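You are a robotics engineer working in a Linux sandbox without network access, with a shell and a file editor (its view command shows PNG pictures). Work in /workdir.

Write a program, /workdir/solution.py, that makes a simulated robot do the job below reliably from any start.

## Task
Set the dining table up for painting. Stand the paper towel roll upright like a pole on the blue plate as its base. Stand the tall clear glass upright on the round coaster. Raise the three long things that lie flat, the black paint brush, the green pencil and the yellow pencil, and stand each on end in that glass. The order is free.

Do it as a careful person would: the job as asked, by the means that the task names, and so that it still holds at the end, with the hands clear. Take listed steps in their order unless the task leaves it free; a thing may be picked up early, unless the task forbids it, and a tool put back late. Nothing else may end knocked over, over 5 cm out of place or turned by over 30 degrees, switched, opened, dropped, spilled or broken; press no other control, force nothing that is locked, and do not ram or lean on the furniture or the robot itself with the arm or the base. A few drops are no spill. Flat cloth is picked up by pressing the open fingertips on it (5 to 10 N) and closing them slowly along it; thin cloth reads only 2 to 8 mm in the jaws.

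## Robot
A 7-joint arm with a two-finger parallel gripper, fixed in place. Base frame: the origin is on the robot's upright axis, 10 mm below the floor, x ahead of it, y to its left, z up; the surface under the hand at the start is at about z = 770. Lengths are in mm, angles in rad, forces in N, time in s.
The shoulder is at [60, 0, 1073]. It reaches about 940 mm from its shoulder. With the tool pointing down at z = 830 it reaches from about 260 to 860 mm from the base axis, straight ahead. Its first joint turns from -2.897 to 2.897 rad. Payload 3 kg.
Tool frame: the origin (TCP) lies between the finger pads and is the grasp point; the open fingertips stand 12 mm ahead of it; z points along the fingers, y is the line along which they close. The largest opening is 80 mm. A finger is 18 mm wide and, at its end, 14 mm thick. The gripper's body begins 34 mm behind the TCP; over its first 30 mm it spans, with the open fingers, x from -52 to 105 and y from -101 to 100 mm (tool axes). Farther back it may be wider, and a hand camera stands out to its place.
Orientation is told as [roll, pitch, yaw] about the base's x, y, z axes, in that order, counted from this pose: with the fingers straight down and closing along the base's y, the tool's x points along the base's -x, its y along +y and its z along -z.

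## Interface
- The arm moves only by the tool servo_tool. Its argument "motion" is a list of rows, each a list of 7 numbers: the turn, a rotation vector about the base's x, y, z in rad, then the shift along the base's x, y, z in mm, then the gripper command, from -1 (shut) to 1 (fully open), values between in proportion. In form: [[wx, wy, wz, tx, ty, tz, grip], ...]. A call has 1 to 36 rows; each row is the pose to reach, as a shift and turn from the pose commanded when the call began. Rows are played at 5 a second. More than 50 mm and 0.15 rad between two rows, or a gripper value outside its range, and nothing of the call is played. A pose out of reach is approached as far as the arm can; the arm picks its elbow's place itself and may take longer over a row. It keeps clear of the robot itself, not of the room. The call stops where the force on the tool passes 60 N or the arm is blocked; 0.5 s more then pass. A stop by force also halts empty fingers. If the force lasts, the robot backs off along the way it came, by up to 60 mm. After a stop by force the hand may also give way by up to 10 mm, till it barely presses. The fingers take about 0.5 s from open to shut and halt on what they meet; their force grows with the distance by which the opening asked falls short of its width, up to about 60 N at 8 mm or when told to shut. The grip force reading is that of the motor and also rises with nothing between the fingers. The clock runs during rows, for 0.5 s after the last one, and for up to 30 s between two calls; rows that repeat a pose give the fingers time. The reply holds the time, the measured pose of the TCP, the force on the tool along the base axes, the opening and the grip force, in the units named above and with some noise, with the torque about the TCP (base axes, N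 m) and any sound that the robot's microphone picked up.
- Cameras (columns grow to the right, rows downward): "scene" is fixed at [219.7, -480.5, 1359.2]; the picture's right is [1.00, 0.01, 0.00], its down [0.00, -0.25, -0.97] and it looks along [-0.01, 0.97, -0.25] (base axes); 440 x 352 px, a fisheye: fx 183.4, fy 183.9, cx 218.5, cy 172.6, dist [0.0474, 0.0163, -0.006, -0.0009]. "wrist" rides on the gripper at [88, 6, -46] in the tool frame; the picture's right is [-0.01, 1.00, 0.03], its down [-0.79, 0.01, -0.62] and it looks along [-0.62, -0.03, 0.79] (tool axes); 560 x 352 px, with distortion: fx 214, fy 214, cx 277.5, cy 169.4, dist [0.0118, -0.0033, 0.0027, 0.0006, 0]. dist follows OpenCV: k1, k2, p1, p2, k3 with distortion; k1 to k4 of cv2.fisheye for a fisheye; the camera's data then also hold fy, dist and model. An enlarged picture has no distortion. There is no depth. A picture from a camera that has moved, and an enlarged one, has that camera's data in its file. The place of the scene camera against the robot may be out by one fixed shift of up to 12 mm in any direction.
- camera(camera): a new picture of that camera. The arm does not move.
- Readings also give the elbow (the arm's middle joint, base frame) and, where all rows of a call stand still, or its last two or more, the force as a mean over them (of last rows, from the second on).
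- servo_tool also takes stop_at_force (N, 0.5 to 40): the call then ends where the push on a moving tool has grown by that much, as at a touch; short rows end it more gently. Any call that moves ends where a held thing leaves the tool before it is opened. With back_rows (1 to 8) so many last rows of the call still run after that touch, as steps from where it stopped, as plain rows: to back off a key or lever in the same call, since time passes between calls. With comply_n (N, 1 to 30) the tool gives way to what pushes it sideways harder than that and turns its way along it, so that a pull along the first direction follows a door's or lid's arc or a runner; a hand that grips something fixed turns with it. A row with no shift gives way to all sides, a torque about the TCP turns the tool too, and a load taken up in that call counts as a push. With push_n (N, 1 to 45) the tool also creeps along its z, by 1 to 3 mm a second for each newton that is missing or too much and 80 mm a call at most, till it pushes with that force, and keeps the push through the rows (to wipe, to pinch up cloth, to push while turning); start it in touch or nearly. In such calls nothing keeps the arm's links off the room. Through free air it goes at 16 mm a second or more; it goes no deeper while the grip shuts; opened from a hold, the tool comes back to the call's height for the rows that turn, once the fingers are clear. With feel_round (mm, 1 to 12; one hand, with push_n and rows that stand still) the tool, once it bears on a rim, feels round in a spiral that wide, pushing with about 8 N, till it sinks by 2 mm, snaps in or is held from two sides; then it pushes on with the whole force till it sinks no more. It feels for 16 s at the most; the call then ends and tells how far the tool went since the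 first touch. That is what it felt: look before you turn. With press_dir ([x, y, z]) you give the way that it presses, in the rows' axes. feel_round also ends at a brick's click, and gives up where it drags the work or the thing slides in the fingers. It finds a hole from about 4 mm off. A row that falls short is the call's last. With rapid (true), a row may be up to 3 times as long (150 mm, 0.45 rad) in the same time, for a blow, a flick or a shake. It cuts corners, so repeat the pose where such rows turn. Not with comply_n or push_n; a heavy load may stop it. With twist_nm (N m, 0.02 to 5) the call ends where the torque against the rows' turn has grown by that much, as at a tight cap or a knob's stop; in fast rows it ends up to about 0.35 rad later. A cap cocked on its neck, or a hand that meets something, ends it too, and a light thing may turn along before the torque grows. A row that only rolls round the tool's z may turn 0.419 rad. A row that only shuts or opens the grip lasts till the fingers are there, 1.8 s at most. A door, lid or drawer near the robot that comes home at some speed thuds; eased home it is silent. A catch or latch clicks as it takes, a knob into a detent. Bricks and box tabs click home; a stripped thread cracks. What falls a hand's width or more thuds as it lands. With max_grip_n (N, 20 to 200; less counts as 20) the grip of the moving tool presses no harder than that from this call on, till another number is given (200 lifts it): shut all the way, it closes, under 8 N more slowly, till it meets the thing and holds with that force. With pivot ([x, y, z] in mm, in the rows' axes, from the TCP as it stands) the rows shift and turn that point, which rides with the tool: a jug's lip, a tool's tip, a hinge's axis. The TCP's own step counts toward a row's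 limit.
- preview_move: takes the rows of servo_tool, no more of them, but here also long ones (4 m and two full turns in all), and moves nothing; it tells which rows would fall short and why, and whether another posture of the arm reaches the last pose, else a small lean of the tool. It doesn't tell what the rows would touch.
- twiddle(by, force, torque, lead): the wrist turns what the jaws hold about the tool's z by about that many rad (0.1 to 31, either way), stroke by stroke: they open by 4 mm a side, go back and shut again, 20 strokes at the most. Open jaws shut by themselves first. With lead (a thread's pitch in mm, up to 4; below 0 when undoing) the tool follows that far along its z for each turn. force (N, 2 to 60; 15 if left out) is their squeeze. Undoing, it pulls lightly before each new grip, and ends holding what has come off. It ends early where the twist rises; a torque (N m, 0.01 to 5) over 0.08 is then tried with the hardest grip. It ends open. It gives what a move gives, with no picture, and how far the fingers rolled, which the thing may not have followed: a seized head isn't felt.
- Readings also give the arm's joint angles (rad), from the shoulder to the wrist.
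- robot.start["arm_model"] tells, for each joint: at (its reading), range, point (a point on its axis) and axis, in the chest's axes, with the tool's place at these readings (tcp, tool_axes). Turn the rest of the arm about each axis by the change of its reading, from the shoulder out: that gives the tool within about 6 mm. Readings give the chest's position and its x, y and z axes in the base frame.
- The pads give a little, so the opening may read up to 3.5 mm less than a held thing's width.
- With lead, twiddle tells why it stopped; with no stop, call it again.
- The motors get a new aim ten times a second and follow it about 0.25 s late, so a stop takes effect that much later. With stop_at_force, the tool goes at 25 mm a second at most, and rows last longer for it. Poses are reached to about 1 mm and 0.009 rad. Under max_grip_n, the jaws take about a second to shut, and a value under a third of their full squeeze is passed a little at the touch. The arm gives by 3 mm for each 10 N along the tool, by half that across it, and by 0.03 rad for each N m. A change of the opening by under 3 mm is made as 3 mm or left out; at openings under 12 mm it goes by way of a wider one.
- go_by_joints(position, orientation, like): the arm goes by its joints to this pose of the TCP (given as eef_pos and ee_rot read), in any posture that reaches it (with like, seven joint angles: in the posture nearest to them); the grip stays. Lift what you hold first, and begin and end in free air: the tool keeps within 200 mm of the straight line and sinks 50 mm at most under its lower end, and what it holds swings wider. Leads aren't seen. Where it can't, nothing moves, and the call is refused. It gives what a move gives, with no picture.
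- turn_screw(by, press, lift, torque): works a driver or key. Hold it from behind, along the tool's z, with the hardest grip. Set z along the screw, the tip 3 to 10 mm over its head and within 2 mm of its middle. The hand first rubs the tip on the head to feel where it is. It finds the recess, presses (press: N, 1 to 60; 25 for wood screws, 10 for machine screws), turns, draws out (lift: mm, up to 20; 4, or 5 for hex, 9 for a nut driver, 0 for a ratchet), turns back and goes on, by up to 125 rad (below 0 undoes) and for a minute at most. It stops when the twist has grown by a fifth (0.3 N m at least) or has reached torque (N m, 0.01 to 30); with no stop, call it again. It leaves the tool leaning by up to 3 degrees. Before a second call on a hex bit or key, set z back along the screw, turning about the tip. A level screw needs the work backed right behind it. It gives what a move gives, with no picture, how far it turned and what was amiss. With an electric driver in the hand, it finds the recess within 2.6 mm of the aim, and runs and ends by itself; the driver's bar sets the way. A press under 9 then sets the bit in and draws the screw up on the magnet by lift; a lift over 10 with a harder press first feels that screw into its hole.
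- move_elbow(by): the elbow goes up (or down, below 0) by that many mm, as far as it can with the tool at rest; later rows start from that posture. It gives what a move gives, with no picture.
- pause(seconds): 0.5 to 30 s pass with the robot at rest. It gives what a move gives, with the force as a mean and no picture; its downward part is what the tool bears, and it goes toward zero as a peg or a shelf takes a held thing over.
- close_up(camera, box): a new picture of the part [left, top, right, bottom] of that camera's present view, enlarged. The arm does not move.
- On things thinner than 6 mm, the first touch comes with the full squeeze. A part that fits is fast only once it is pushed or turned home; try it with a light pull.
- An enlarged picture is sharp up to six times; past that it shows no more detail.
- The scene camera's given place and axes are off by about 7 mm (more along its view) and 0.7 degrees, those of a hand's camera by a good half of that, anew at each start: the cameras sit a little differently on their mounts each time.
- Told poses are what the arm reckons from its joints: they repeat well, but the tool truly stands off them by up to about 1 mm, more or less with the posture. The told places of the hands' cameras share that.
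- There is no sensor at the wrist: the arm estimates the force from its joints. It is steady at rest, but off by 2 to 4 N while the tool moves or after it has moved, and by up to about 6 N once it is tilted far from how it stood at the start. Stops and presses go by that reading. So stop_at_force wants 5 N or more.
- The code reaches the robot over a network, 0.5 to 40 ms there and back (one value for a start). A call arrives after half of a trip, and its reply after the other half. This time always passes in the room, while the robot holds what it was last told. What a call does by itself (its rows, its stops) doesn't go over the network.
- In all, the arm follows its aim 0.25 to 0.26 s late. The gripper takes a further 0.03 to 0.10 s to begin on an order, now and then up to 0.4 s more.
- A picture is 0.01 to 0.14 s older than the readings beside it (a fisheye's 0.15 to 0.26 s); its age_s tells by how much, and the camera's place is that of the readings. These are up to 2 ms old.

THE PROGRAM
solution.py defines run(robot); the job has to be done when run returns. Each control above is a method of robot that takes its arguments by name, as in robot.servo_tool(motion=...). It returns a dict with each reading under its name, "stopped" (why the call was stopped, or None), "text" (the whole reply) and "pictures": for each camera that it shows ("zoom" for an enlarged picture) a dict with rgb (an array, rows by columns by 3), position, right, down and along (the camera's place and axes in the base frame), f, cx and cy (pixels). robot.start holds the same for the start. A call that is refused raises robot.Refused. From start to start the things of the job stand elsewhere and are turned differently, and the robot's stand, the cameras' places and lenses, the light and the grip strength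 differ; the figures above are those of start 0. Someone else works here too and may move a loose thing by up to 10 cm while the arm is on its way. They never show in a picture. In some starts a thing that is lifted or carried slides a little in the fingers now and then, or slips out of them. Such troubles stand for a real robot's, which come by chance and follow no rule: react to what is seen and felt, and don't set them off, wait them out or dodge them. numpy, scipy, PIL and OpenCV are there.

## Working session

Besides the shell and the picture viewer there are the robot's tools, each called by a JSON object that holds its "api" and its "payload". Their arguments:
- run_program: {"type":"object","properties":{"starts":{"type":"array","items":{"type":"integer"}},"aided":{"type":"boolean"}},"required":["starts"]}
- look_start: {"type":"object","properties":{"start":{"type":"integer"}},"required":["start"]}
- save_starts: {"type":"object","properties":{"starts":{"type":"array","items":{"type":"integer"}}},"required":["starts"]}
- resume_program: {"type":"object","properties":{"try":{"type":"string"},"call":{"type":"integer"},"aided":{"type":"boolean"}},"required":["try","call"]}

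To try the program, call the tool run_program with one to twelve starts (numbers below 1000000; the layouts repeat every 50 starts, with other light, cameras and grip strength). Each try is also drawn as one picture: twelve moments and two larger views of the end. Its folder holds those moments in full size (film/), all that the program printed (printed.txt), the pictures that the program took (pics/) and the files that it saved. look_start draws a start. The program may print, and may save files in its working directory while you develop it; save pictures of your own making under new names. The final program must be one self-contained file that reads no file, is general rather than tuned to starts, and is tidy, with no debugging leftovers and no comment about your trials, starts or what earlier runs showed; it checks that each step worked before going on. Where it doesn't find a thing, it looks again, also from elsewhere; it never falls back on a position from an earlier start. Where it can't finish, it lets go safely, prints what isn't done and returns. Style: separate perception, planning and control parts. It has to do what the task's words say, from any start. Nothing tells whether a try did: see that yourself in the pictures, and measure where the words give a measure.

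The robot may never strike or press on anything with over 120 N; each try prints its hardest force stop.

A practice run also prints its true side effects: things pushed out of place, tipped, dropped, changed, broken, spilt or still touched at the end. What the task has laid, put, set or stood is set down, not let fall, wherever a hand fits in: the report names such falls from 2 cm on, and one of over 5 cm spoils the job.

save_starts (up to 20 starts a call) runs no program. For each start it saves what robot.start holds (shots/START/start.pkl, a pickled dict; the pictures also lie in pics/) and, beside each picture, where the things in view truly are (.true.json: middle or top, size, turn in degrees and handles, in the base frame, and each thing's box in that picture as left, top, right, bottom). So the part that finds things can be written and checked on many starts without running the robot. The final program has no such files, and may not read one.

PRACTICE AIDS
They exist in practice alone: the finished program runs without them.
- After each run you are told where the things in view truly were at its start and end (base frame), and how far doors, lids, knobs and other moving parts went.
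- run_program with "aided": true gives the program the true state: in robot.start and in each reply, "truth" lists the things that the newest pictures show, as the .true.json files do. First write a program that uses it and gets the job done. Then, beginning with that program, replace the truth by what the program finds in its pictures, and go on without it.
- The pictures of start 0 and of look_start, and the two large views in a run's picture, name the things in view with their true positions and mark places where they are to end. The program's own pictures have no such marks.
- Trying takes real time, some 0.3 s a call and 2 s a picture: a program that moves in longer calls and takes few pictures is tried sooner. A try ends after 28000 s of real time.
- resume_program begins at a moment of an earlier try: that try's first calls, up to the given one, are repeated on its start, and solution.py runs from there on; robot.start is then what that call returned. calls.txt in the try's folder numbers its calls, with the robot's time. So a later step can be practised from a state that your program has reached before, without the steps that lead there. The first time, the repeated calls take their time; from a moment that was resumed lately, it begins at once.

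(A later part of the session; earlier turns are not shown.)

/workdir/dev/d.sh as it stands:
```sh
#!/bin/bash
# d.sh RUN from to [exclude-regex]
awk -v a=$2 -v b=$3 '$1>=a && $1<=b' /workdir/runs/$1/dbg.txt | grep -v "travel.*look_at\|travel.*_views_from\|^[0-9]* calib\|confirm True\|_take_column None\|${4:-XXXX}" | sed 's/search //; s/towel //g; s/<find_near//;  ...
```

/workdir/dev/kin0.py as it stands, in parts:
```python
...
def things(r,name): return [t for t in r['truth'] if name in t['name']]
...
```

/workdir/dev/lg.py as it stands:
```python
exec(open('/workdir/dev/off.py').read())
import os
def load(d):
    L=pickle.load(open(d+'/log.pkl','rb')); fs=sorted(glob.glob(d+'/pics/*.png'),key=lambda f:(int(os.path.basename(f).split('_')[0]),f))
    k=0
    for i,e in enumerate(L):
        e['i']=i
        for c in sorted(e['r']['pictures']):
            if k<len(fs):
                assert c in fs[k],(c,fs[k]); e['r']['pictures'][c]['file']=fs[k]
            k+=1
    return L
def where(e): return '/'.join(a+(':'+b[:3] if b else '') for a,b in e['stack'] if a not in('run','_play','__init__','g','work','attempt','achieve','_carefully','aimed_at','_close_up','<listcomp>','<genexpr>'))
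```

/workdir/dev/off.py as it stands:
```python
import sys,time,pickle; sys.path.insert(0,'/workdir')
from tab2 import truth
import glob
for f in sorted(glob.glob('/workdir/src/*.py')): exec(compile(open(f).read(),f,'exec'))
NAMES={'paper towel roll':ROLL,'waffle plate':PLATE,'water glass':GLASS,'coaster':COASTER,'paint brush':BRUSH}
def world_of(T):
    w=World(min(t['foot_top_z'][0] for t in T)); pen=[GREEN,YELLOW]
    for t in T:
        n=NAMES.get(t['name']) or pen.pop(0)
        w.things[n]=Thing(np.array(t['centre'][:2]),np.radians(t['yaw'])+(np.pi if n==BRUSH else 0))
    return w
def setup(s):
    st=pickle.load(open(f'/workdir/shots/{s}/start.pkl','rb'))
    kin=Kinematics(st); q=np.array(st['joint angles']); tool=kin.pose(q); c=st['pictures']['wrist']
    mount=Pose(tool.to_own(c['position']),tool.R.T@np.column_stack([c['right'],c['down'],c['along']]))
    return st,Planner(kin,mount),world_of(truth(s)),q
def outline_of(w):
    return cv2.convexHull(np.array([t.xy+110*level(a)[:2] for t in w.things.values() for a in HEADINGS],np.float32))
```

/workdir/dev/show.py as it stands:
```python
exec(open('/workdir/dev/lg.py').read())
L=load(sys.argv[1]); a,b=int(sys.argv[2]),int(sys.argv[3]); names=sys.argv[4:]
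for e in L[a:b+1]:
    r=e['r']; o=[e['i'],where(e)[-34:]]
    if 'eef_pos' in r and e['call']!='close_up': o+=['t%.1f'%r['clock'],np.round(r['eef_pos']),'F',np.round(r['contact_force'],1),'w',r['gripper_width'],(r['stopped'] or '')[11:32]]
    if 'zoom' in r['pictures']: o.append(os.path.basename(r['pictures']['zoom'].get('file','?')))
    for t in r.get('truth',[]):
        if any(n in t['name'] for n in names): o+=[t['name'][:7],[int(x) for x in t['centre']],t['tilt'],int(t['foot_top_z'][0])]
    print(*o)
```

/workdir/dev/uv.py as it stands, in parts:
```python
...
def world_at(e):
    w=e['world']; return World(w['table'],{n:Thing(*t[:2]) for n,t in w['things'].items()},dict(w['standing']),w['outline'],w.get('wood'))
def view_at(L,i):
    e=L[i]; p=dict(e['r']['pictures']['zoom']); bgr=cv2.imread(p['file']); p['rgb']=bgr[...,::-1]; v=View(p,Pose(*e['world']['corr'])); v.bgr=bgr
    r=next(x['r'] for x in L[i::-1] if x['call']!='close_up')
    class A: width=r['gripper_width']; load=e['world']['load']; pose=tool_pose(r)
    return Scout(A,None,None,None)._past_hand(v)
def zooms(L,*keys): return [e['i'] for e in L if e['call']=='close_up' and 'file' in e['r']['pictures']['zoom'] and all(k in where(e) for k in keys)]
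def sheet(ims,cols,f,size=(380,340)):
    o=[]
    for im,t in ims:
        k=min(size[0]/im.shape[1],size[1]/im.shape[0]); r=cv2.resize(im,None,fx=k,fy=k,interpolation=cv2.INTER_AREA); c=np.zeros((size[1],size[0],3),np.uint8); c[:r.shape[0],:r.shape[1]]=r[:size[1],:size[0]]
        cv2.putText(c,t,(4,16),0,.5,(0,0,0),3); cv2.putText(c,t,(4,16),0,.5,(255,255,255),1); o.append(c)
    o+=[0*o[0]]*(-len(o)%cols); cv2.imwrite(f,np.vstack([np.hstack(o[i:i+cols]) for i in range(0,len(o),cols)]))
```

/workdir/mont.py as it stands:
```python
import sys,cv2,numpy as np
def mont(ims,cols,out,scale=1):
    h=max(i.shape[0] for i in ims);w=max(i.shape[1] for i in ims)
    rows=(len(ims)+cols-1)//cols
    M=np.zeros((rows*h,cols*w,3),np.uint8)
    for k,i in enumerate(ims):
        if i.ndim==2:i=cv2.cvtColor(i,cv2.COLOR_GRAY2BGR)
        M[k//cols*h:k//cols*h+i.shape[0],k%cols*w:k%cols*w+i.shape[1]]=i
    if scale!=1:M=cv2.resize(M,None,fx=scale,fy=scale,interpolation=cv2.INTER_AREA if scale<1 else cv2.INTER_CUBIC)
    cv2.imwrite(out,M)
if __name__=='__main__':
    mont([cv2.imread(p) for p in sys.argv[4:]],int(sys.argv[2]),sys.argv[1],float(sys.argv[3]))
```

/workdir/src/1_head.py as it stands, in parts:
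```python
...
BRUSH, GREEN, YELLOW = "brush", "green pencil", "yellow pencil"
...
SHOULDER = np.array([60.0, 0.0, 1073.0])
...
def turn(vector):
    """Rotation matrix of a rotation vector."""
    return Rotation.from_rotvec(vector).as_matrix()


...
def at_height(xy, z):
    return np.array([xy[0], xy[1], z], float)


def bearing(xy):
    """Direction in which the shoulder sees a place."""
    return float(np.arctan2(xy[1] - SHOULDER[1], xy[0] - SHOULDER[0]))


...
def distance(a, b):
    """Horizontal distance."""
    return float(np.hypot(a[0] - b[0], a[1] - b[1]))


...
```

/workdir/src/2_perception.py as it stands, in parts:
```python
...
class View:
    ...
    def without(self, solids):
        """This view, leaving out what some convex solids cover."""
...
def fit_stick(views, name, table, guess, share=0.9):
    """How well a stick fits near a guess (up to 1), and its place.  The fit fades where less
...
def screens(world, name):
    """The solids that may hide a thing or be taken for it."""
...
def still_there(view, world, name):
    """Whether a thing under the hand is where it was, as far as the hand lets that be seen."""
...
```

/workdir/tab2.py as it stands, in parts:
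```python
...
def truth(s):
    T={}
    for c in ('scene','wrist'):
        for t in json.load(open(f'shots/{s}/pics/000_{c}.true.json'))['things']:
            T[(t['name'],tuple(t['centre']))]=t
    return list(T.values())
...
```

{"api": "run_program", "payload": {"starts": [476,477,478,479,480,481,482,483,484,485,486,487]}}

```text
start 476: the program ran to its end; ended at 475 s after 284 calls; force stops 0; side effects: none; picture: runs/037_start476/film.png
truly, at the start (base frame, mm): paper towel roll middle [785.0, 184.0, 908.0], turned -66.0 degrees; waffle plate middle [668.0, -161.0, 781.0], turned 6.0 degrees; water glass middle [724.0, 550.0, 839.0], turned 8.0 degrees; coaster middle [418.0, 223.0, 772.0], turned 55.0 degrees; paint brush middle [422.0, 65.0, 777.0], turned 144.0 degrees; pencil middle [619.0, 466.0, 772.0], turned -80.0 degrees; pencil middle [465.0, 426.0, 772.0], turned 104.0 degrees
truly, at the end (base frame, mm): paper towel roll middle [668.0, -161.0, 920.0], turned -84.0 degrees; waffle plate middle [668.0, -161.0, 781.0], turned 6.0 degrees; water glass middle [418.0, 220.0, 845.0], turned -76.0 degrees; coaster middle [418.0, 223.0, 772.0], turned 55.0 degrees; paint brush middle [426.0, 216.0, 894.0], turned 149.0 degrees; pencil middle [395.0, 222.0, 870.0], turned -163.0 degrees; pencil middle [414.0, 244.0, 870.0], turned 119.0 degrees
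brush: the arm was stopped: stopped in row 4: the held thing left the tool; the commanded pose is now the measured one
REFUSED go_by_joints it found no way there; nothing moved
The table is set up for painting.

start 477: the program ran to its end; ended at 391 s after 253 calls; force stops 0; side effects: none; picture: runs/037_start477/film.png
truly, at the start (base frame, mm): paper towel roll middle [717.0, 520.0, 899.0], turned -10.0 degrees; waffle plate middle [571.0, 342.0, 772.0], turned 19.0 degrees; water glass middle [181.0, 856.0, 830.0], turned -20.0 degrees; coaster middle [577.0, 653.0, 763.0], turned -138.0 degrees; paint brush middle [360.0, 284.0, 768.0], turned -48.0 degrees; pencil middle [245.0, 663.0, 764.0], turned 0.0 degrees; pencil middle [125.0, 543.0, 764.0], turned -142.0 degrees
truly, at the end (base frame, mm): paper towel roll middle [571.0, 341.0, 914.0], turned -56.0 degrees; waffle plate middle [572.0, 342.0, 772.0], turned 19.0 degrees; water glass middle [577.0, 654.0, 837.0], turned -33.0 degrees; coaster middle [577.0, 653.0, 763.0], turned -138.0 degrees; paint brush middle [575.0, 645.0, 884.0], turned -105.0 degrees; pencil middle [576.0, 674.0, 859.0], turned -14.0 degrees; pencil middle [560.0, 655.0, 858.0], turned -61.0 degrees
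REFUSED go_by_joints it found no way there; nothing moved
The table is set up for painting.

start 478: the program ran to its end; ended at 326 s after 210 calls; force stops 0; side effects: none; picture: runs/037_start478/film.png
truly, at the start (base frame, mm): paper towel roll middle [854.0, 166.0, 900.0], turned -34.0 degrees; waffle plate middle [723.0, -121.0, 773.0], turned 161.0 degrees; water glass middle [534.0, 371.0, 830.0], turned 94.0 degrees; coaster middle [562.0, 165.0, 764.0], turned -77.0 degrees; paint brush middle [491.0, -192.0, 769.0], turned 93.0 degrees; pencil middle [653.0, 472.0, 764.0], turned -150.0 degrees; pencil middle [367.0, 336.0, 764.0], turned 59.0 degrees
truly, at the end (base frame, mm): paper towel roll middle [723.0, -121.0, 914.0], turned -35.0 degrees; waffle plate middle [723.0, -121.0, 773.0], turned 161.0 degrees; water glass middle [563.0, 165.0, 837.0], turned 94.0 degrees; coaster middle [562.0, 165.0, 764.0], turned -77.0 degrees; paint brush middle [562.0, 158.0, 886.0], turned 91.0 degrees; pencil middle [543.0, 177.0, 862.0], turned 153.0 degrees; pencil middle [582.0, 179.0, 862.0], turned 40.0 degrees
glass: it slid in the fingers or met something
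The table is set up for painting.

start 479: the program ran to its end; ended at 859 s after 600 calls; force stops 0; side effects: none; picture: runs/037_start479/film.png
truly, at the start (base frame, mm): paper towel roll middle [774.0, -511.0, 904.0], turned -25.0 degrees; waffle plate middle [410.0, -698.0, 777.0], turned 17.0 degrees; water glass middle [594.0, -305.0, 835.0], turned -10.0 degrees; coaster middle [459.0, -385.0, 768.0], turned -153.0 degrees; paint brush middle [192.0, -322.0, 773.0], turned 40.0 degrees; pencil middle [790.0, -216.0, 769.0], turned 71.0 degrees; pencil middle [573.0, -77.0, 769.0], turned -122.0 degrees
truly, at the end (base frame, mm): paper towel roll middle [410.0, -699.0, 919.0], turned -23.0 degrees; waffle plate middle [410.0, -700.0, 777.0], turned 17.0 degrees; water glass middle [460.0, -385.0, 842.0], turned -10.0 degrees; coaster middle [459.0, -385.0, 768.0], turned -153.0 degrees; paint brush middle [192.0, -322.0, 773.0], turned 40.0 degrees; pencil middle [477.0, -368.0, 867.0], turned 45.0 degrees; pencil middle [482.0, -394.0, 867.0], turned -20.0 degrees
brush: the brush was not found
brush: the brush was not found
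brush: the brush was not found
brush: the brush was not found
brush: the brush was not found
brush: the brush was not found
brush: the brush was not found
yellow pencil: it did not come down on the glass's floor
REFUSED go_by_joints it found no way there; nothing moved
The table is set up for painting.

start 480: the program ran to its end; ended at 317 s after 188 calls; force stops 0; side effects: none; picture: runs/037_start480/film.png
truly, at the start (base frame, mm): paper towel roll middle [848.0, -309.0, 899.0], turned -155.0 degrees; waffle plate middle [402.0, -457.0, 772.0], turned 115.0 degrees; water glass middle [842.0, 57.0, 830.0], turned -117.0 degrees; coaster middle [549.0, -182.0, 763.0], turned -15.0 degrees; paint brush middle [361.0, 11.0, 768.0], turned 60.0 degrees; pencil middle [615.0, 250.0, 763.0], turned 136.0 degrees; pencil middle [490.0, 63.0, 763.0], turned 87.0 degrees
truly, at the end (base frame, mm): paper towel roll middle [402.0, -458.0, 911.0], turned 114.0 degrees; waffle plate middle [402.0, -459.0, 772.0], turned 114.0 degrees; water glass middle [548.0, -182.0, 836.0], turned -162.0 degrees; coaster middle [549.0, -182.0, 763.0], turned -15.0 degrees; paint brush middle [550.0, -189.0, 885.0], turned 105.0 degrees; pencil middle [543.0, -159.0, 861.0], turned 104.0 degrees; pencil middle [530.0, -168.0, 861.0], turned 147.0 degrees
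The table is set up for painting.

start 481: the program ran to its end; ended at 336 s after 204 calls; force stops 0; side effects: none; picture: runs/037_start481/film.png
truly, at the start (base frame, mm): paper towel roll middle [866.0, 200.0, 901.0], turned 16.0 degrees; waffle plate middle [662.0, -211.0, 774.0], turned 106.0 degrees; water glass middle [700.0, 226.0, 832.0], turned -143.0 degrees; coaster middle [496.0, 54.0, 765.0], turned 87.0 degrees; paint brush middle [424.0, -115.0, 770.0], turned -90.0 degrees; pencil middle [724.0, 446.0, 766.0], turned -20.0 degrees; pencil middle [522.0, 293.0, 766.0], turned 65.0 degrees
truly, at the end (base frame, mm): paper towel roll middle [662.0, -214.0, 916.0], turned -30.0 degrees; waffle plate middle [662.0, -214.0, 774.0], turned 107.0 degrees; water glass middle [499.0, 56.0, 839.0], turned -142.0 degrees; coaster middle [496.0, 54.0, 765.0], turned 87.0 degrees; paint brush middle [497.0, 51.0, 888.0], turned 112.0 degrees; pencil middle [492.0, 70.0, 860.0], turned 0.0 degrees; pencil middle [509.0, 61.0, 859.0], turned -12.0 degrees
green pencil: the fingers stand 0 mm apart
The table is set up for painting.

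start 482: the program ran to its end; ended at 340 s after 215 calls; force stops 0; side effects: none; picture: runs/037_start482/film.png
truly, at the start (base frame, mm): paper towel roll middle [847.0, -260.0, 902.0], turned -174.0 degrees; waffle plate middle [592.0, -261.0, 775.0], turned 163.0 degrees; water glass middle [871.0, 209.0, 833.0], turned -107.0 degrees; coaster middle [574.0, 54.0, 766.0], turned -164.0 degrees; paint brush middle [418.0, -203.0, 771.0], turned 78.0 degrees; pencil middle [728.0, 329.0, 766.0], turned 118.0 degrees; pencil middle [433.0, 184.0, 766.0], turned 128.0 degrees
truly, at the end (base frame, mm): paper towel roll middle [590.0, -262.0, 915.0], turned 136.0 degrees; waffle plate middle [590.0, -262.0, 775.0], turned 163.0 degrees; water glass middle [572.0, 54.0, 840.0], turned -167.0 degrees; coaster middle [574.0, 54.0, 766.0], turned -164.0 degrees; paint brush middle [570.0, 55.0, 889.0], turned -45.0 degrees; pencil middle [551.0, 63.0, 864.0], turned -154.0 degrees; pencil middle [554.0, 57.0, 865.0], turned -62.0 degrees
brush: the arm was stopped: stopped in row 4: the held thing left the tool; the commanded pose is now the measured one
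The table is set up for painting.

start 483: the program ran to its end; ended at 433 s after 254 calls; force stops 0; side effects: none; picture: runs/037_start483/film.png
truly, at the start (base frame, mm): paper towel roll middle [575.0, -630.0, 904.0], turned -175.0 degrees; waffle plate middle [282.0, -695.0, 778.0], turned -112.0 degrees; water glass middle [620.0, -425.0, 835.0], turned 109.0 degrees; coaster middle [449.0, -507.0, 768.0], turned 121.0 degrees; paint brush middle [278.0, -439.0, 773.0], turned -74.0 degrees; pencil middle [497.0, -298.0, 769.0], turned 86.0 degrees; pencil middle [385.0, -251.0, 769.0], turned -162.0 degrees
truly, at the end (base frame, mm): paper towel roll middle [281.0, -697.0, 917.0], turned -175.0 degrees; waffle plate middle [282.0, -696.0, 778.0], turned -112.0 degrees; water glass middle [448.0, -507.0, 842.0], turned 109.0 degrees; coaster middle [449.0, -507.0, 768.0], turned 121.0 degrees; paint brush middle [440.0, -508.0, 891.0], turned -18.0 degrees; pencil middle [471.0, -514.0, 867.0], turned 164.0 degrees; pencil middle [456.0, -530.0, 867.0], turned 109.0 degrees
yellow pencil: it did not come down on the glass's floor
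REFUSED go_by_joints it found no way there; nothing moved
REFUSED go_by_joints it found no way there; nothing moved
The table is set up for painting.

start 484: the program ran to its end; ended at 811 s after 579 calls; force stops 0; side effects: none; picture: runs/037_start484/film.png
truly, at the start (base frame, mm): paper towel roll middle [289.0, 729.0, 905.0], turned 20.0 degrees; waffle plate middle [487.0, 710.0, 778.0], turned 176.0 degrees; water glass middle [25.0, 857.0, 836.0], turned -159.0 degrees; coaster middle [174.0, 550.0, 769.0], turned 76.0 degrees; paint brush middle [608.0, 436.0, 774.0], turned 178.0 degrees; pencil middle [-13.0, 614.0, 770.0], turned -134.0 degrees; pencil middle [166.0, 476.0, 770.0], turned -15.0 degrees
truly, at the end (base frame, mm): paper towel roll middle [488.0, 709.0, 919.0], turned 20.0 degrees; waffle plate middle [487.0, 710.0, 778.0], turned 176.0 degrees; water glass middle [25.0, 857.0, 836.0], turned -159.0 degrees; coaster middle [174.0, 550.0, 769.0], turned 76.0 degrees; paint brush middle [608.0, 436.0, 774.0], turned 178.0 degrees; pencil middle [77.0, 514.0, 770.0], turned -99.0 degrees; pencil middle [67.0, 306.0, 769.0], turned -36.0 degrees
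REFUSED go_by_joints it found no way there; nothing moved
REFUSED go_by_joints it found no way there; nothing moved
glass: the glass was not found
glass: no grasp brings it onto its base
glass: no grasp brings it onto its base
glass: no grasp brings it onto its base
glass: no grasp brings it onto its base
glass: no grasp brings it onto its base
glass: no grasp brings it onto its base
glass: no grasp brings it onto its base
glass: no grasp brings it onto its base
glass: no grasp brings it onto its base
glass: no grasp brings it onto its base
glass: no grasp brings it onto its base
glass: no grasp brings it onto its base
glass: no grasp brings it onto its base
glass: no grasp brings it onto its base
glass: no grasp brings it onto its base
glass: no grasp brings it onto its base
glass: no grasp brings it onto its base
glass: no grasp brings it onto its base
green pencil: it is out of the hand's reach
green pencil: it is out of the hand's reach
green pencil: it is out of the hand's reach
green pencil: it is out of the hand's reach
REFUSED go_by_joints it found no way there; nothing moved
yellow pencil: the yellow pencil was not found
REFUSED go_by_joints it found no way there; nothing moved
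yellow pencil: the yellow pencil was not found
brush: the brush is no longer where it was
brush: the brush is no longer where it was
brush: the brush is no longer where it was
brush: the brush is no longer where it was
brush: the brush is no longer where it was
brush: the brush is no longer where it was
Not in place: glass, green pencil, yellow pencil, brush

start 485: the program ran to its end; ended at 310 s after 202 calls; force stops 0; side effects: none; picture: runs/037_start485/film.png
truly, at the start (base frame, mm): paper towel roll middle [842.0, -5.0, 895.0], turned 75.0 degrees; waffle plate middle [832.0, -281.0, 768.0], turned -179.0 degrees; water glass middle [672.0, 292.0, 826.0], turned 175.0 degrees; coaster middle [752.0, 141.0, 759.0], turned -102.0 degrees; paint brush middle [371.0, -201.0, 764.0], turned -89.0 degrees; pencil middle [657.0, 441.0, 760.0], turned -43.0 degrees; pencil middle [528.0, 257.0, 760.0], turned -35.0 degrees
truly, at the end (base frame, mm): paper towel roll middle [833.0, -282.0, 910.0], turned 73.0 degrees; waffle plate middle [833.0, -282.0, 768.0], turned -178.0 degrees; water glass middle [752.0, 141.0, 833.0], turned 175.0 degrees; coaster middle [752.0, 141.0, 759.0], turned -102.0 degrees; paint brush middle [753.0, 142.0, 882.0], turned -90.0 degrees; pencil middle [739.0, 161.0, 857.0], turned -6.0 degrees; pencil middle [744.0, 154.0, 854.0], turned -177.0 degrees
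green pencil: the green pencil is no longer where it was
The table is set up for painting.

start 486: the program ran to its end; ended at 455 s after 273 calls; force stops 0; side effects: none; picture: runs/037_start486/film.png
truly, at the start (base frame, mm): paper towel roll middle [918.0, 54.0, 891.0], turned -106.0 degrees; waffle plate middle [798.0, -293.0, 764.0], turned -10.0 degrees; water glass middle [781.0, 344.0, 822.0], turned 124.0 degrees; coaster middle [684.0, 4.0, 755.0], turned 59.0 degrees; paint brush middle [581.0, -174.0, 760.0], turned -27.0 degrees; pencil middle [724.0, 501.0, 756.0], turned 135.0 degrees; pencil middle [548.0, 280.0, 756.0], turned 139.0 degrees
truly, at the end (base frame, mm): paper towel roll middle [799.0, -296.0, 905.0], turned -105.0 degrees; waffle plate middle [799.0, -296.0, 764.0], turned -10.0 degrees; water glass middle [683.0, 4.0, 829.0], turned 70.0 degrees; coaster middle [684.0, 4.0, 755.0], turned 59.0 degrees; paint brush middle [682.0, 3.0, 878.0], turned 77.0 degrees; pencil middle [663.0, 18.0, 853.0], turned -56.0 degrees
glass: it slid in the fingers or met something
brush: the brush is no longer where it was
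REFUSED go_by_joints it found no way there; nothing moved
The table is set up for painting.

start 487: the program ran to its end; ended at 374 s after 218 calls; force stops 0; side effects: none; picture: runs/037_start487/film.png
truly, at the start (base frame, mm): paper towel roll middle [883.0, 224.0, 909.0], turned 105.0 degrees; waffle plate middle [699.0, -221.0, 782.0], turned -124.0 degrees; water glass middle [683.0, 263.0, 840.0], turned -37.0 degrees; coaster middle [665.0, 116.0, 773.0], turned 169.0 degrees; paint brush middle [401.0, -183.0, 778.0], turned 112.0 degrees; pencil middle [577.0, 459.0, 773.0], turned 101.0 degrees; pencil middle [445.0, 260.0, 773.0], turned -58.0 degrees
truly, at the end (base frame, mm): paper towel roll middle [703.0, -222.0, 921.0], turned 87.0 degrees; waffle plate middle [703.0, -222.0, 782.0], turned -123.0 degrees; water glass middle [666.0, 116.0, 847.0], turned -37.0 degrees; coaster middle [665.0, 116.0, 773.0], turned 169.0 degrees; paint brush middle [669.0, 108.0, 896.0], turned 120.0 degrees; pencil middle [678.0, 136.0, 871.0], turned 66.0 degrees; pencil middle [644.0, 124.0, 871.0], turned -27.0 degrees
brush: the brush is no longer where it was
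REFUSED go_by_joints it found no way there; nothing moved
REFUSED go_by_joints it found no way there; nothing moved
The table is set up for painting.
```

```bash
cd /workdir && export OMP_NUM_THREADS=1 OPENBLAS_NUM_THREADS=1 && cat dev/outl.py; dev/d.sh 037_start484 0 160 | cut -c1-2500; echo; dev/d.sh 037_start479 0 100 | cut -c1-1500; grep "search_in_glass brush" runs/037_start479/dbg.txt | cut -c1-60 | tr '\n' ';' | sed 's/search_in_glass brush<seen_in_glass//g'; python dev/outl.py 037
```

```text
exec(open('/workdir/dev/uv.py').read())
ims=[]
for d in sorted(glob.glob('runs/%s*'%sys.argv[1])):
    L=load(d); z=zooms(L,'survey','wide_views'); w=world_at(L[-1]); corr=Pose(*L[-1]['world']['corr'])
    V=[view_at(L,i) for i in z]
    for v in V: v.pose=v.told.carrying(corr)
    if len(sys.argv)>2: w.outline=calibrate(V,w.table,.3)[1]
    g=Grid.covering([(-200,-1150),(1400,1150)],0,8.)
    im=np.dstack([mosaic(V,lambda v:np.float32(v.bgr[...,c]),g,w.table)[0] for c in range(3)]).astype(np.uint8).copy()
    cv2.polylines(im,[np.int32((w.outline.reshape(-1,2)-g.corner)/8)],True,(255,0,0),1); cv2.circle(im,tuple(np.int32((SHOULDER[:2]-g.corner)/8).tolist()),980//8,(0,255,0))
    ims.append((im,d[-3:]))
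sheet(ims,6,'/tmp/s.png',(201,288))
31 PRINT REFUSED go_by_joints<f it found no way there; nothing moved;32 PRINT REFUSED go_by_joints<f it found no way there; nothing moved;50 roll 0.87 (288.7 729.2);50 glass:T 0.43 (237.2 743.6);55 glass:T 0.74 (259.9 529.3);58 glass 0.29 (248.1 584.6);62 glass 0.44 (80.2 615.1);65 glass 0.29 (157.1 513.3);69 glass 0.32 (418.1 564.1);71 glass 0.26 (277.6 538.9);75 glass 0.46 (337.6 618.3);80 glass:T 0.74 (260.2 529.1);83 glass 0.29 (203.0 542.9);87 glass 0.42 (77.7 609.3);90 glass 0.29 (158.0 505.1);94 glass 0.33 (410.5 514.5);96 glass 0.25 (277.2 537.4);100 glass 0.39 (336.3 615.8);105 glass:T 0.73 (259.9 529.2);108 glass 0.29 (201.7 540.1);112 glass 0.45 (79.0 615.3);112 PRINT glass<attempt the glass was not found;112 plate:T 0.81 (486.3 709.5);112 coaster:T 0.79 (174.2 549.7);112 green:T 0.94 (-12.5 612.9 h45);112 yellow:T 0.92 (167.5 475.2 h165);112 brush:T 0.81 (608.0 435.7 h-2);114 travel <_felt_table Move(c-1.2 h0 t0.00);115 touch <_felt_table 0.79;119 plate 0.90 (486.7 709.6);122 roll 0.87 (288.8 729.6);124 travel <_approach Move(c1.5 h30 t0.30);125 roll 0.90 (288.7 728.4);127 grip <_take_column 57.80;129 carried <_carry_column None;130 plate 0.89 (486.3 709.7);131 touch <move_column -1.38;135 roll<roll_is_lifted 0.00 (481.1 702.8);139 plate 0.91 (487.5 710.5);141 roll 0.87 (488.7 708.1);143 coaster 0.89 (174.3 549.4);148 glass:T 0.72 (259.7 528.6);150 glass 0.26 (171.2 544.6);154 glass 0.53 (383.0 650.8);156 glass 0.54 (410.9 693.7);158 glass 0.54 (420.6 709.8);158 PRINT glass: no grasp brings it onto its base;

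53 roll 0.85 (774.5 -511.2);53 glass:T 0.82 (594.0 -305.9);55 glass 0.94 (594.1 -306.0);55 plate:T 0.73 (410.6 -698.9);55 coaster:T 0.80 (459.6 -385.9);55 green:T 0.93 (791.4 -216.4 h71);55 yellow:T 0.88 (573.4 -77.6 h58);55 brush:T 0.40 (192.7 -323.0 h220);60 brush:T 0.37 (305.8 -334.7 h309);65 brush:T 0.39 (306.3 -334.3 h310);70 brush:T 0.37 (306.5 -334.4 h310);75 brush:T 0.37 (306.5 -334.4 h310);82 brush:T 0.39 (193.7 -324.4 h220);89 brush:T 0.39 (193.7 -324.5 h220);94 brush:T 0.37 (193.4 -324.1 h220);100 brush:T 0.37 (193.4 -324.1 h220);100 PRINT brush<attempt the brush was not found;
587  0.51 [[8, 13, 9], [3;599  0.37 [[11, 19, 9], [;
```

View /tmp/s.png

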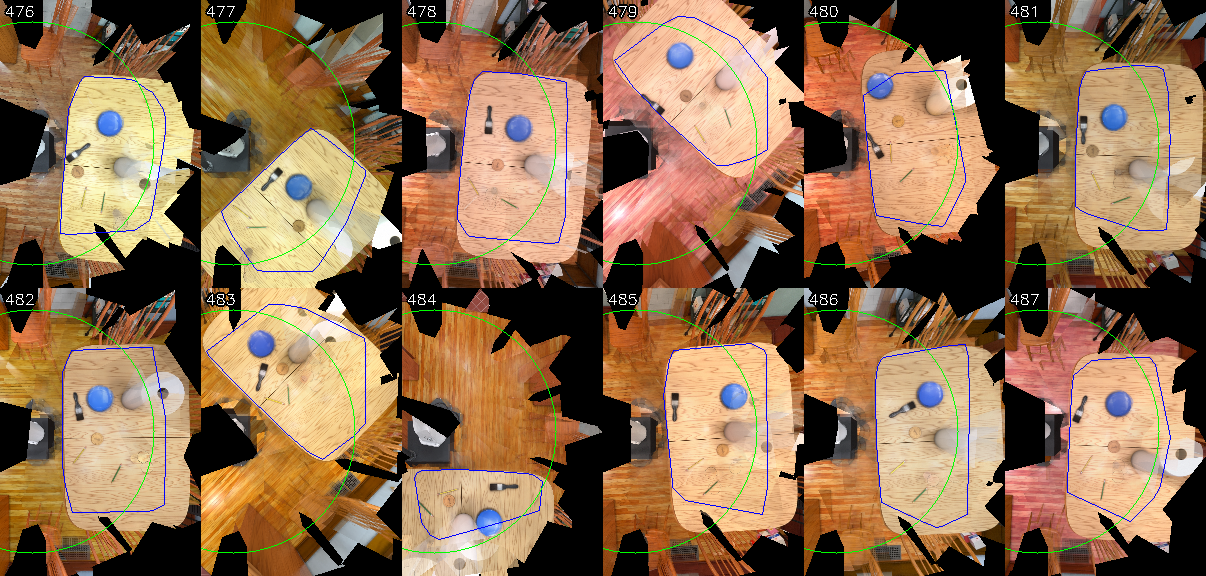

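```bash
cd /workdir && export OMP_NUM_THREADS=1 OPENBLAS_NUM_THREADS=1 && cat > /tmp/c.py <<'EOF'
exec(open('/workdir/dev/lg.py').read())
for s in range(50):
    st=pickle.load(open(f'shots/{s}/start.pkl','rb')); T=truth(s); b=np.degrees([bearing(t['centre']) for t in T]); d=[distance(t['centre'],SHOULDER) for t in T]
    print('%d:h%.0f/%.0f [%.0f %.0f] d%.0f-%.0f;'%(s,np.degrees(bearing(st['eef_pos'])),distance(st['eef_pos'],SHOULDER),b.min(),b.max(),min(d),max(d)),end=' ')
print()
for r in '476 477 479 483 484 486 487'.split():
    d='runs/037_start'+r; L=pickle.load(open(d+'/log.pkl','rb'))
    for l in open(d+'/dbg.txt'):
        if 'REFUSED' in l:
            i=int(l.split()[0]); a=next(x['r'] for x in L[i::-1] if x['call']!='close_up'); k=i+1
            while L[k+1]['call']=='servo_tool' and '_swing_to' in where(L[k+1]): k+=1
            b=L[k]['r']; print(r,i,where(L[i+1])[-60:-24],np.round(a['joint angles'],1),np.round(b['joint angles'],1),np.round(a['eef_pos']),np.round(b['eef_pos']),b['stopped'])
EOF
python /tmp/c.py
```

```text
0:h48/458 [-38 40] d346-879; 1:h-8/368 [-36 23] d442-796; 2:h2/467 [-31 28] d463-873; 3:h64/461 [-18 45] d446-800; 4:h26/338 [-28 28] d374-829; 5:h15/352 [-19 36] d419-884; 6:h-56/449 [-77 -15] d421-877; 7:h22/478 [-30 41] d374-807; 8:h1/387 [-16 41] d361-879; 9:h-11/315 [-32 40] d435-783; 10:h35/457 [-24 39] d319-827; 11:h-16/382 [-27 34] d330-826; 12:h-40/370 [-87 -11] d424-879; 13:h26/458 [-18 39] d497-869; 14:h1/403 [-14 46] d360-856; 15:h17/494 [-26 38] d426-860; 16:h37/432 [-25 39] d390-844; 17:h31/345 [-13 51] d534-839; 18:h40/383 [-21 42] d426-790; 19:h18/420 [-38 22] d513-822; 20:h6/340 [-27 26] d378-849; 21:h5/494 [-22 36] d406-824; 22:h15/352 [-29 36] d455-853; 23:h2/451 [-32 28] d326-827; 24:h49/390 [-35 25] d380-863; 25:h-16/442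 [-25 30] d310-831; 26:h-18/444 [-15 46] d368-862; 27:h16/329 [34 83] d413-865; 28:h60/431 [-24 48] d455-811; 29:h-13/457 [-68 -9] d348-878; 30:h-2/474 [-53 24] d301-846; 31:h-13/453 [-19 34] d382-830; 32:h18/353 [-30 26] d412-837; 33:h-39/374 [-72 -34] d411-814; 34:h49/440 [39 97] d488-858; 35:h-17/409 [-33 36] d370-822; 36:h34/436 [-22 37] d549-860; 37:h-25/426 [-28 42] d387-853; 38:h-35/375 [-23 24] d331-788; 39:h-20/372 [-26 25] d425-823; 40:h48/440 [-13 59] d506-870; 41:h20/327 [-26 41] d399-799; 42:h4/425 [-59 -1] d352-820; 43:h51/335 [-44 28] d438-809; 44:h53/381 [-46 31] d496-830; 45:h28/461 [-21 39] d324-782; 46:h-13/329 [-31 37] d519-822; 47:h-18/470 [-39 46] d441-804; 48:h-17/488 [-29 39] d456-837; 49:h-3/370 [-35 34] d408-830; 
476 197 ru/locate:gla/_found:gla/look_at:gla [ 0.   0.1 -0.2  2.8 -1.2 -0.1 -2.2] [ 0.3 -0.4 -0.2  2.7 -0.1  0.5 -3. ] [460.  41. 842.] [ 499.   45. 1022.] None
477 29 survey/_overviews/_views_from [ 0.4 -0.5 -0.1  2.2  0.   1.6 -0.1] [ 2.8 -0.5 -0.7  2.  -0.2  1.7  0.3] [ 422.  109. 1180.] [-101.  366. 1214.] None
479 505 er:yel/_lay_aside:yel/_lay_stick:yel [-1.   0.  -0.   1.9  1.   1.6 -2.1] [-0.5  0.1  0.3  1.9  2.3 -0.1  1. ] [ 456. -366. 1200.] [ 659. -229. 1100.] None
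483 170 er:yel/_lay_aside:yel/_lay_stick:yel [-0.9 -0.  -0.1  2.   0.7  0.5 -0.9] [-0.5  0.4 -0.2  1.7 -0.6 -0.3 -2.5] [ 448. -527. 1199.] [ 716. -441. 1172.] None
483 218 ru/locate:gla/_found:gla/look_at:gla [-1.1  0.1 -0.2  2.7 -1.2 -0.1 -2.2] [-0.7 -0.9 -0.3  2.7 -0.6  0.5 -2.6] [ 241. -357.  839.] [ 286. -354. 1234.] None
484 31 survey/_overviews/_views_from [ 0.4 -0.3  0.1  2.   0.   1.7 -0. ] [ 2.6 -0.2 -0.5  2.  -0.2  1.7  0.2] [ 424.  197. 1195.] [-124.  385. 1169.] None
484 32 survey/_cross_views/_views_from [ 2.7 -0.4 -0.5  2.  -0.1  1.7  0.2] [ 2.6 -0.2 -0.5  2.  -0.2  1.7  0.2] [-138.  347. 1217.] [-124.  385. 1169.] None
484 465 h_table:yel/_cross_views/_views_from [ 1.3 -0.5 -0.1  2.4 -0.1  0.8 -3.1] [ 2.8 -0.6 -0.6  2.4 -0.5  0.9 -2.8] [ 238.  445. 1182.] [-170.  421. 1182.] None
484 506 h_table:yel/_cross_views/_views_from [ 1.3 -0.5 -0.1  2.4 -0.1  0.8 -3.1] [ 2.7 -0.6 -0.6  2.4 -0.5  0.9 -2.8] [ 238.  445. 1183.] [-171.  419. 1182.] None
486 231 ru/locate:gla/_found:gla/look_at:gla [ 0.6  0.1 -0.4  2.1 -2.8 -0.5 -0.1] [ 0.3  0.4 -0.1  1.7 -0.5  0.9 -1.6] [ 535.  134. 1016.] [ 742.   99. 1003.] None
487 176 ru/locate:gla/_found:gla/look_at:gla [ 0.8  0.1 -0.8  1.6  2.7 -0.5  1.1] [ 0.9  0.6 -0.7  1.5 -0.1  1.1 -1.7] [ 682.  -69. 1246.] [ 729.  220. 1054.] None
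487 177 ru/locate:gla/_found:gla/look_at:gla [ 0.8  0.3 -0.7  1.5  1.2  0.4 -0.3] [ 0.9  0.6 -0.7  1.5 -0.1  1.1 -1.7] [ 817.  178. 1283.] [ 729.  220. 1054.] None
```

```bash
cd /workdir && export OMP_NUM_THREADS=1 OPENBLAS_NUM_THREADS=1 && dev/d.sh 037_start483 118 205; python dev/show.py runs/037_start483 143 170 | cut -c1-4,22-200; dev/d.sh 037_start479 470 540
```

```text
123 coaster 0.79 (449.1 -505.5);125 glass 0.93 (447.7 -506.6);127 green 0.82 (495.4 -295.4 h86);129 travel <_approach Move(c2.1 h86 t0.30);131 touch <_fingers_to_table 0.81;133 grip <_take_stick 6.70;137 glass 0.93 (448.0 -506.8);138 travel <_insert Move(c1.2 h165 t0.30);140 touch <_insert -0.89;150 IN green 0.75 [[15,0,9],[33,-10,180]];152 yellow 0.75 (370.6 -255.4 h17);154 travel <_approach Move(c2.1 h197 t0.70);156 touch <_fingers_to_table 0.66;158 grip <_take_stick 6.10;163 glass 0.93 (447.9 -506.5);165 travel <_insert Move(c1.4 h150 t0.70);167 touch <_insert -7.44;168 PRINT yellow: it did not come down on the glass's floor;170 PRINT REFUSED go_by_joints<f it found no way there; nothing moved;172 travel <_lay_stick Move(c1.5 h-34 t0.70);173 touch <_lay_stick 0.56;181 yellow 0.77 (693.5 -434.2 h146);183 travel <_approach Move(c2.2 h326 t0.50);185 touch <_fingers_to_table 0.49;187 grip <_take_stick 6.70;191 glass 0.91 (448.0 -506.6);193 travel <_insert Move(c1.5 h150 t0.50);195 touch <_insert -2.63;205 IN green 0.75 [[15,0,9],[33,-10,180]];205 IN yellow 0.87 [[7,-13,9],[12,-32,180]];
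143 lease:gre/open_to t223.2 [ 465. -512.  934.] F [ 0.3 -1.   0.3] w 20.6 
144 t:gre/move/follow t225.1 [ 398. -493.  964.] F [-0.8 -0.2  2.3] w 20.6 
145 /_withdraw/follow t226.6 [ 397. -493. 1023.] F [-1.5 -1.7 -0.8] w 20.6 
146 _withdraw/open_to t227.9 [ 397. -493. 1023.] F [-1.6 -1.6 -0.7] w 80.0 
147 /travel/_swing_to t231.2 [ 406. -532. 1087.] F [-1.8  0.5 -0.1] w 80.0 
148 t:gla/view_of:gla 173_zoom.png
149 /travel/_swing_to t234.2 [ 422. -466. 1087.] F [ 0.  0. -1.] w 80.0 
150 t:gla/view_of:gla 175_zoom.png
151 /travel/_swing_to t235.9 [ 455. -295. 1006.] F [-0.9  1.1 -1.4] w 80.0 
152 t:yel/view_of:yel 177_zoom.png
153 roach:yel/open_to t237.9 [ 456. -294. 1006.] F [-1.1  1.  -1.1] w 26.4 
154 /travel/_swing_to t239.4 [ 436. -236.  840.] F [-0.4 -0.4 -1. ] w 26.4 
155 m:yel/view_of:yel 180_zoom.png
156 e/touch_down/feel t243.8 [ 436. -236.  780.] F [-0.3 -1.  -0.2] w 26.4 row 19: the force on 
157 table/move/follow t244.5 [ 436. -236.  781.] F [-0.1 -1.1 -1.3] w 26.4 
158 ke_stick:yel/grip t245.9 [ 436. -236.  780.] F [-0.3 -1.2 -1.5] w 6.1 
159 k:yel/move/follow t247.2 [ 435. -236.  840.] F [-1.8 -1.4 -1.4] w 6.1 
160 /travel/_swing_to t249.4 [ 546. -283. 1061.] F [-0.4 -0.2 -0.6] w 6.1 
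161 /travel/_swing_to t252.4 [ 559. -519. 1057.] F [-0.2  0.  -0.8] w 6.1 
162 /travel/_swing_to t253.3 [ 560. -519. 1017.] F [-0.7 -1.1 -0.7] w 6.1 
163 t:gla/view_of:gla 189_zoom.png
164 /travel/_swing_to t254.6 [ 531. -490. 1197.] F [-0.4 -1.4 -0.9] w 6.1 
165 /travel/_swing_to t257.6 [ 448. -527. 1140.] F [-1.   0.8  0.6] w 6.1 
166 l/touch_down/feel t265.3 [ 448. -527.  960.] F [ 0.8 -0.3 -1.2] w 6.1 
167 l/touch_down/feel t269.4 [ 448. -527.  928.] F [-0.8 -0.3  1.1] w 6.1 row 15: the force on 
168 t:yel/move/follow t272.7 [ 447. -527. 1139.] F [ 0.3  0.1 -0.6] w 6.1 
169 _something t274.2 [ 447. -527. 1139.] F [ 0.2  0.1 -0.3] w 6.1 
170 aside:yel/follow t275.2 [ 448. -527. 1199.] F [-1.4 -1.  -0.9] w 6.1 
472 glass 0.94 (460.7 -385.5);473 travel <_insert Move(c0.9 h225 t0.30);475 touch <_insert -0.20;486 IN green 0.65 [[13,7,9],[23,25,180]];488 yellow 0.62 (571.0 -84.0 h57);490 travel <_approach Move(c1.8 h237 t0.50);492 touch <_fingers_to_table 0.47;494 grip <_take_stick 6.50;497 glass 0.92 (460.7 -386.0);500 travel <_insert Move(c1.3 h225 t0.50);502 touch <_insert -7.15;503 PRINT yellow: it did not come down on the glass's floor;505 PRINT REFUSED go_by_joints<f it found no way there; nothing moved;508 travel <_lay_stick Move(c1.6 h-23 t0.50);509 touch <_lay_stick 0.37;517 yellow 0.80 (606.8 -230.8 h158);519 travel <_approach Move(c1.9 h158 t0.30);521 touch <_fingers_to_table 0.60;523 grip <_take_stick 6.30;526 glass 0.94 (460.7 -385.8);528 travel <_insert Move(c1.4 h195 t0.30);530 touch <_insert 1.50;540 IN green 0.65 [[8,13,9],[25,23,180]];540 IN yellow 0.89 [[13,-8,9],[32,-12,180]];
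```

```bash
cd /workdir && export OMP_NUM_THREADS=1 OPENBLAS_NUM_THREADS=1 && cat > /tmp/c.py <<'EOF'
exec(open('/workdir/dev/uv.py').read())
ims=[]
for d in sorted(glob.glob('runs/037_*')):
    L=load(d); o=[]
    for i in zooms(L,'confirm:bru')[:2]:
        w=world_at(L[i]); v=view_at(L,i).without(screens(w,BRUSH)); l=w.things[BRUSH]; f,t=fit_stick([v],BRUSH,w.table,l,.45); a,c,_=turn([0,0,-l.heading])@at_height(t.xy-l.xy,0)
        ok=still_there(v,w,BRUSH); o.append('%d %s f%.2f a%.0f c%.1f h%.2f %s'%(i,np.round(l.xy),f,a,c,t.heading-l.heading,ok))
        if not ok or len(ims)<2: ims.append(((v.bgr*(.5+.5*v.clear[...,None])).astype(np.uint8),d[-3:]+':%d'%i))
    print(d[-3:],' | '.join(o))
sheet(ims,3,'/tmp/s.png',(376,235))
EOF
python /tmp/c.py
```

```text
476 61 [422.  65.] f0.86 a-1 c-0.3 h-0.00 True | 177 [538.  47.] f0.82 a-1 c0.5 h0.00 True
477 162 [361. 283.] f0.81 a0 c-0.5 h0.00 True
478 173 [ 491. -191.] f0.87 a-1 c-1.2 h0.00 True
479 
480 156 [362.  12.] f0.76 a1 c0.2 h-0.00 True
481 169 [ 424. -115.] f0.81 a-1 c-0.5 h-0.00 True
482 158 [ 418. -202.] f0.86 a0 c-0.1 h0.00 True | 175 [ 414. -197.] f0.86 a0 c-0.2 h-0.00 True
483 65 [ 278. -440.] f0.64 a-1 c-0.5 h-0.00 True | 214 [ 276. -427.] f0.77 a0 c0.7 h0.00 True
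484 522 [607. 436.] f0.62 a-0 c7.5 h-0.04 False | 530 [607. 436.] f0.61 a-0 c7.5 h-0.04 False
485 163 [ 372. -202.] f0.75 a-0 c0.1 h-0.00 True
486 191 [ 582. -175.] f0.00 a24 c12.1 h-0.29 False | 204 [ 653. -127.] f0.83 a-1 c0.5 h0.00 True
487 155 [ 402. -183.] f0.21 a-38 c-9.3 h-0.20 False | 170 [ 424. -238.] f0.88 a-2 c-0.9 h0.01 True
```

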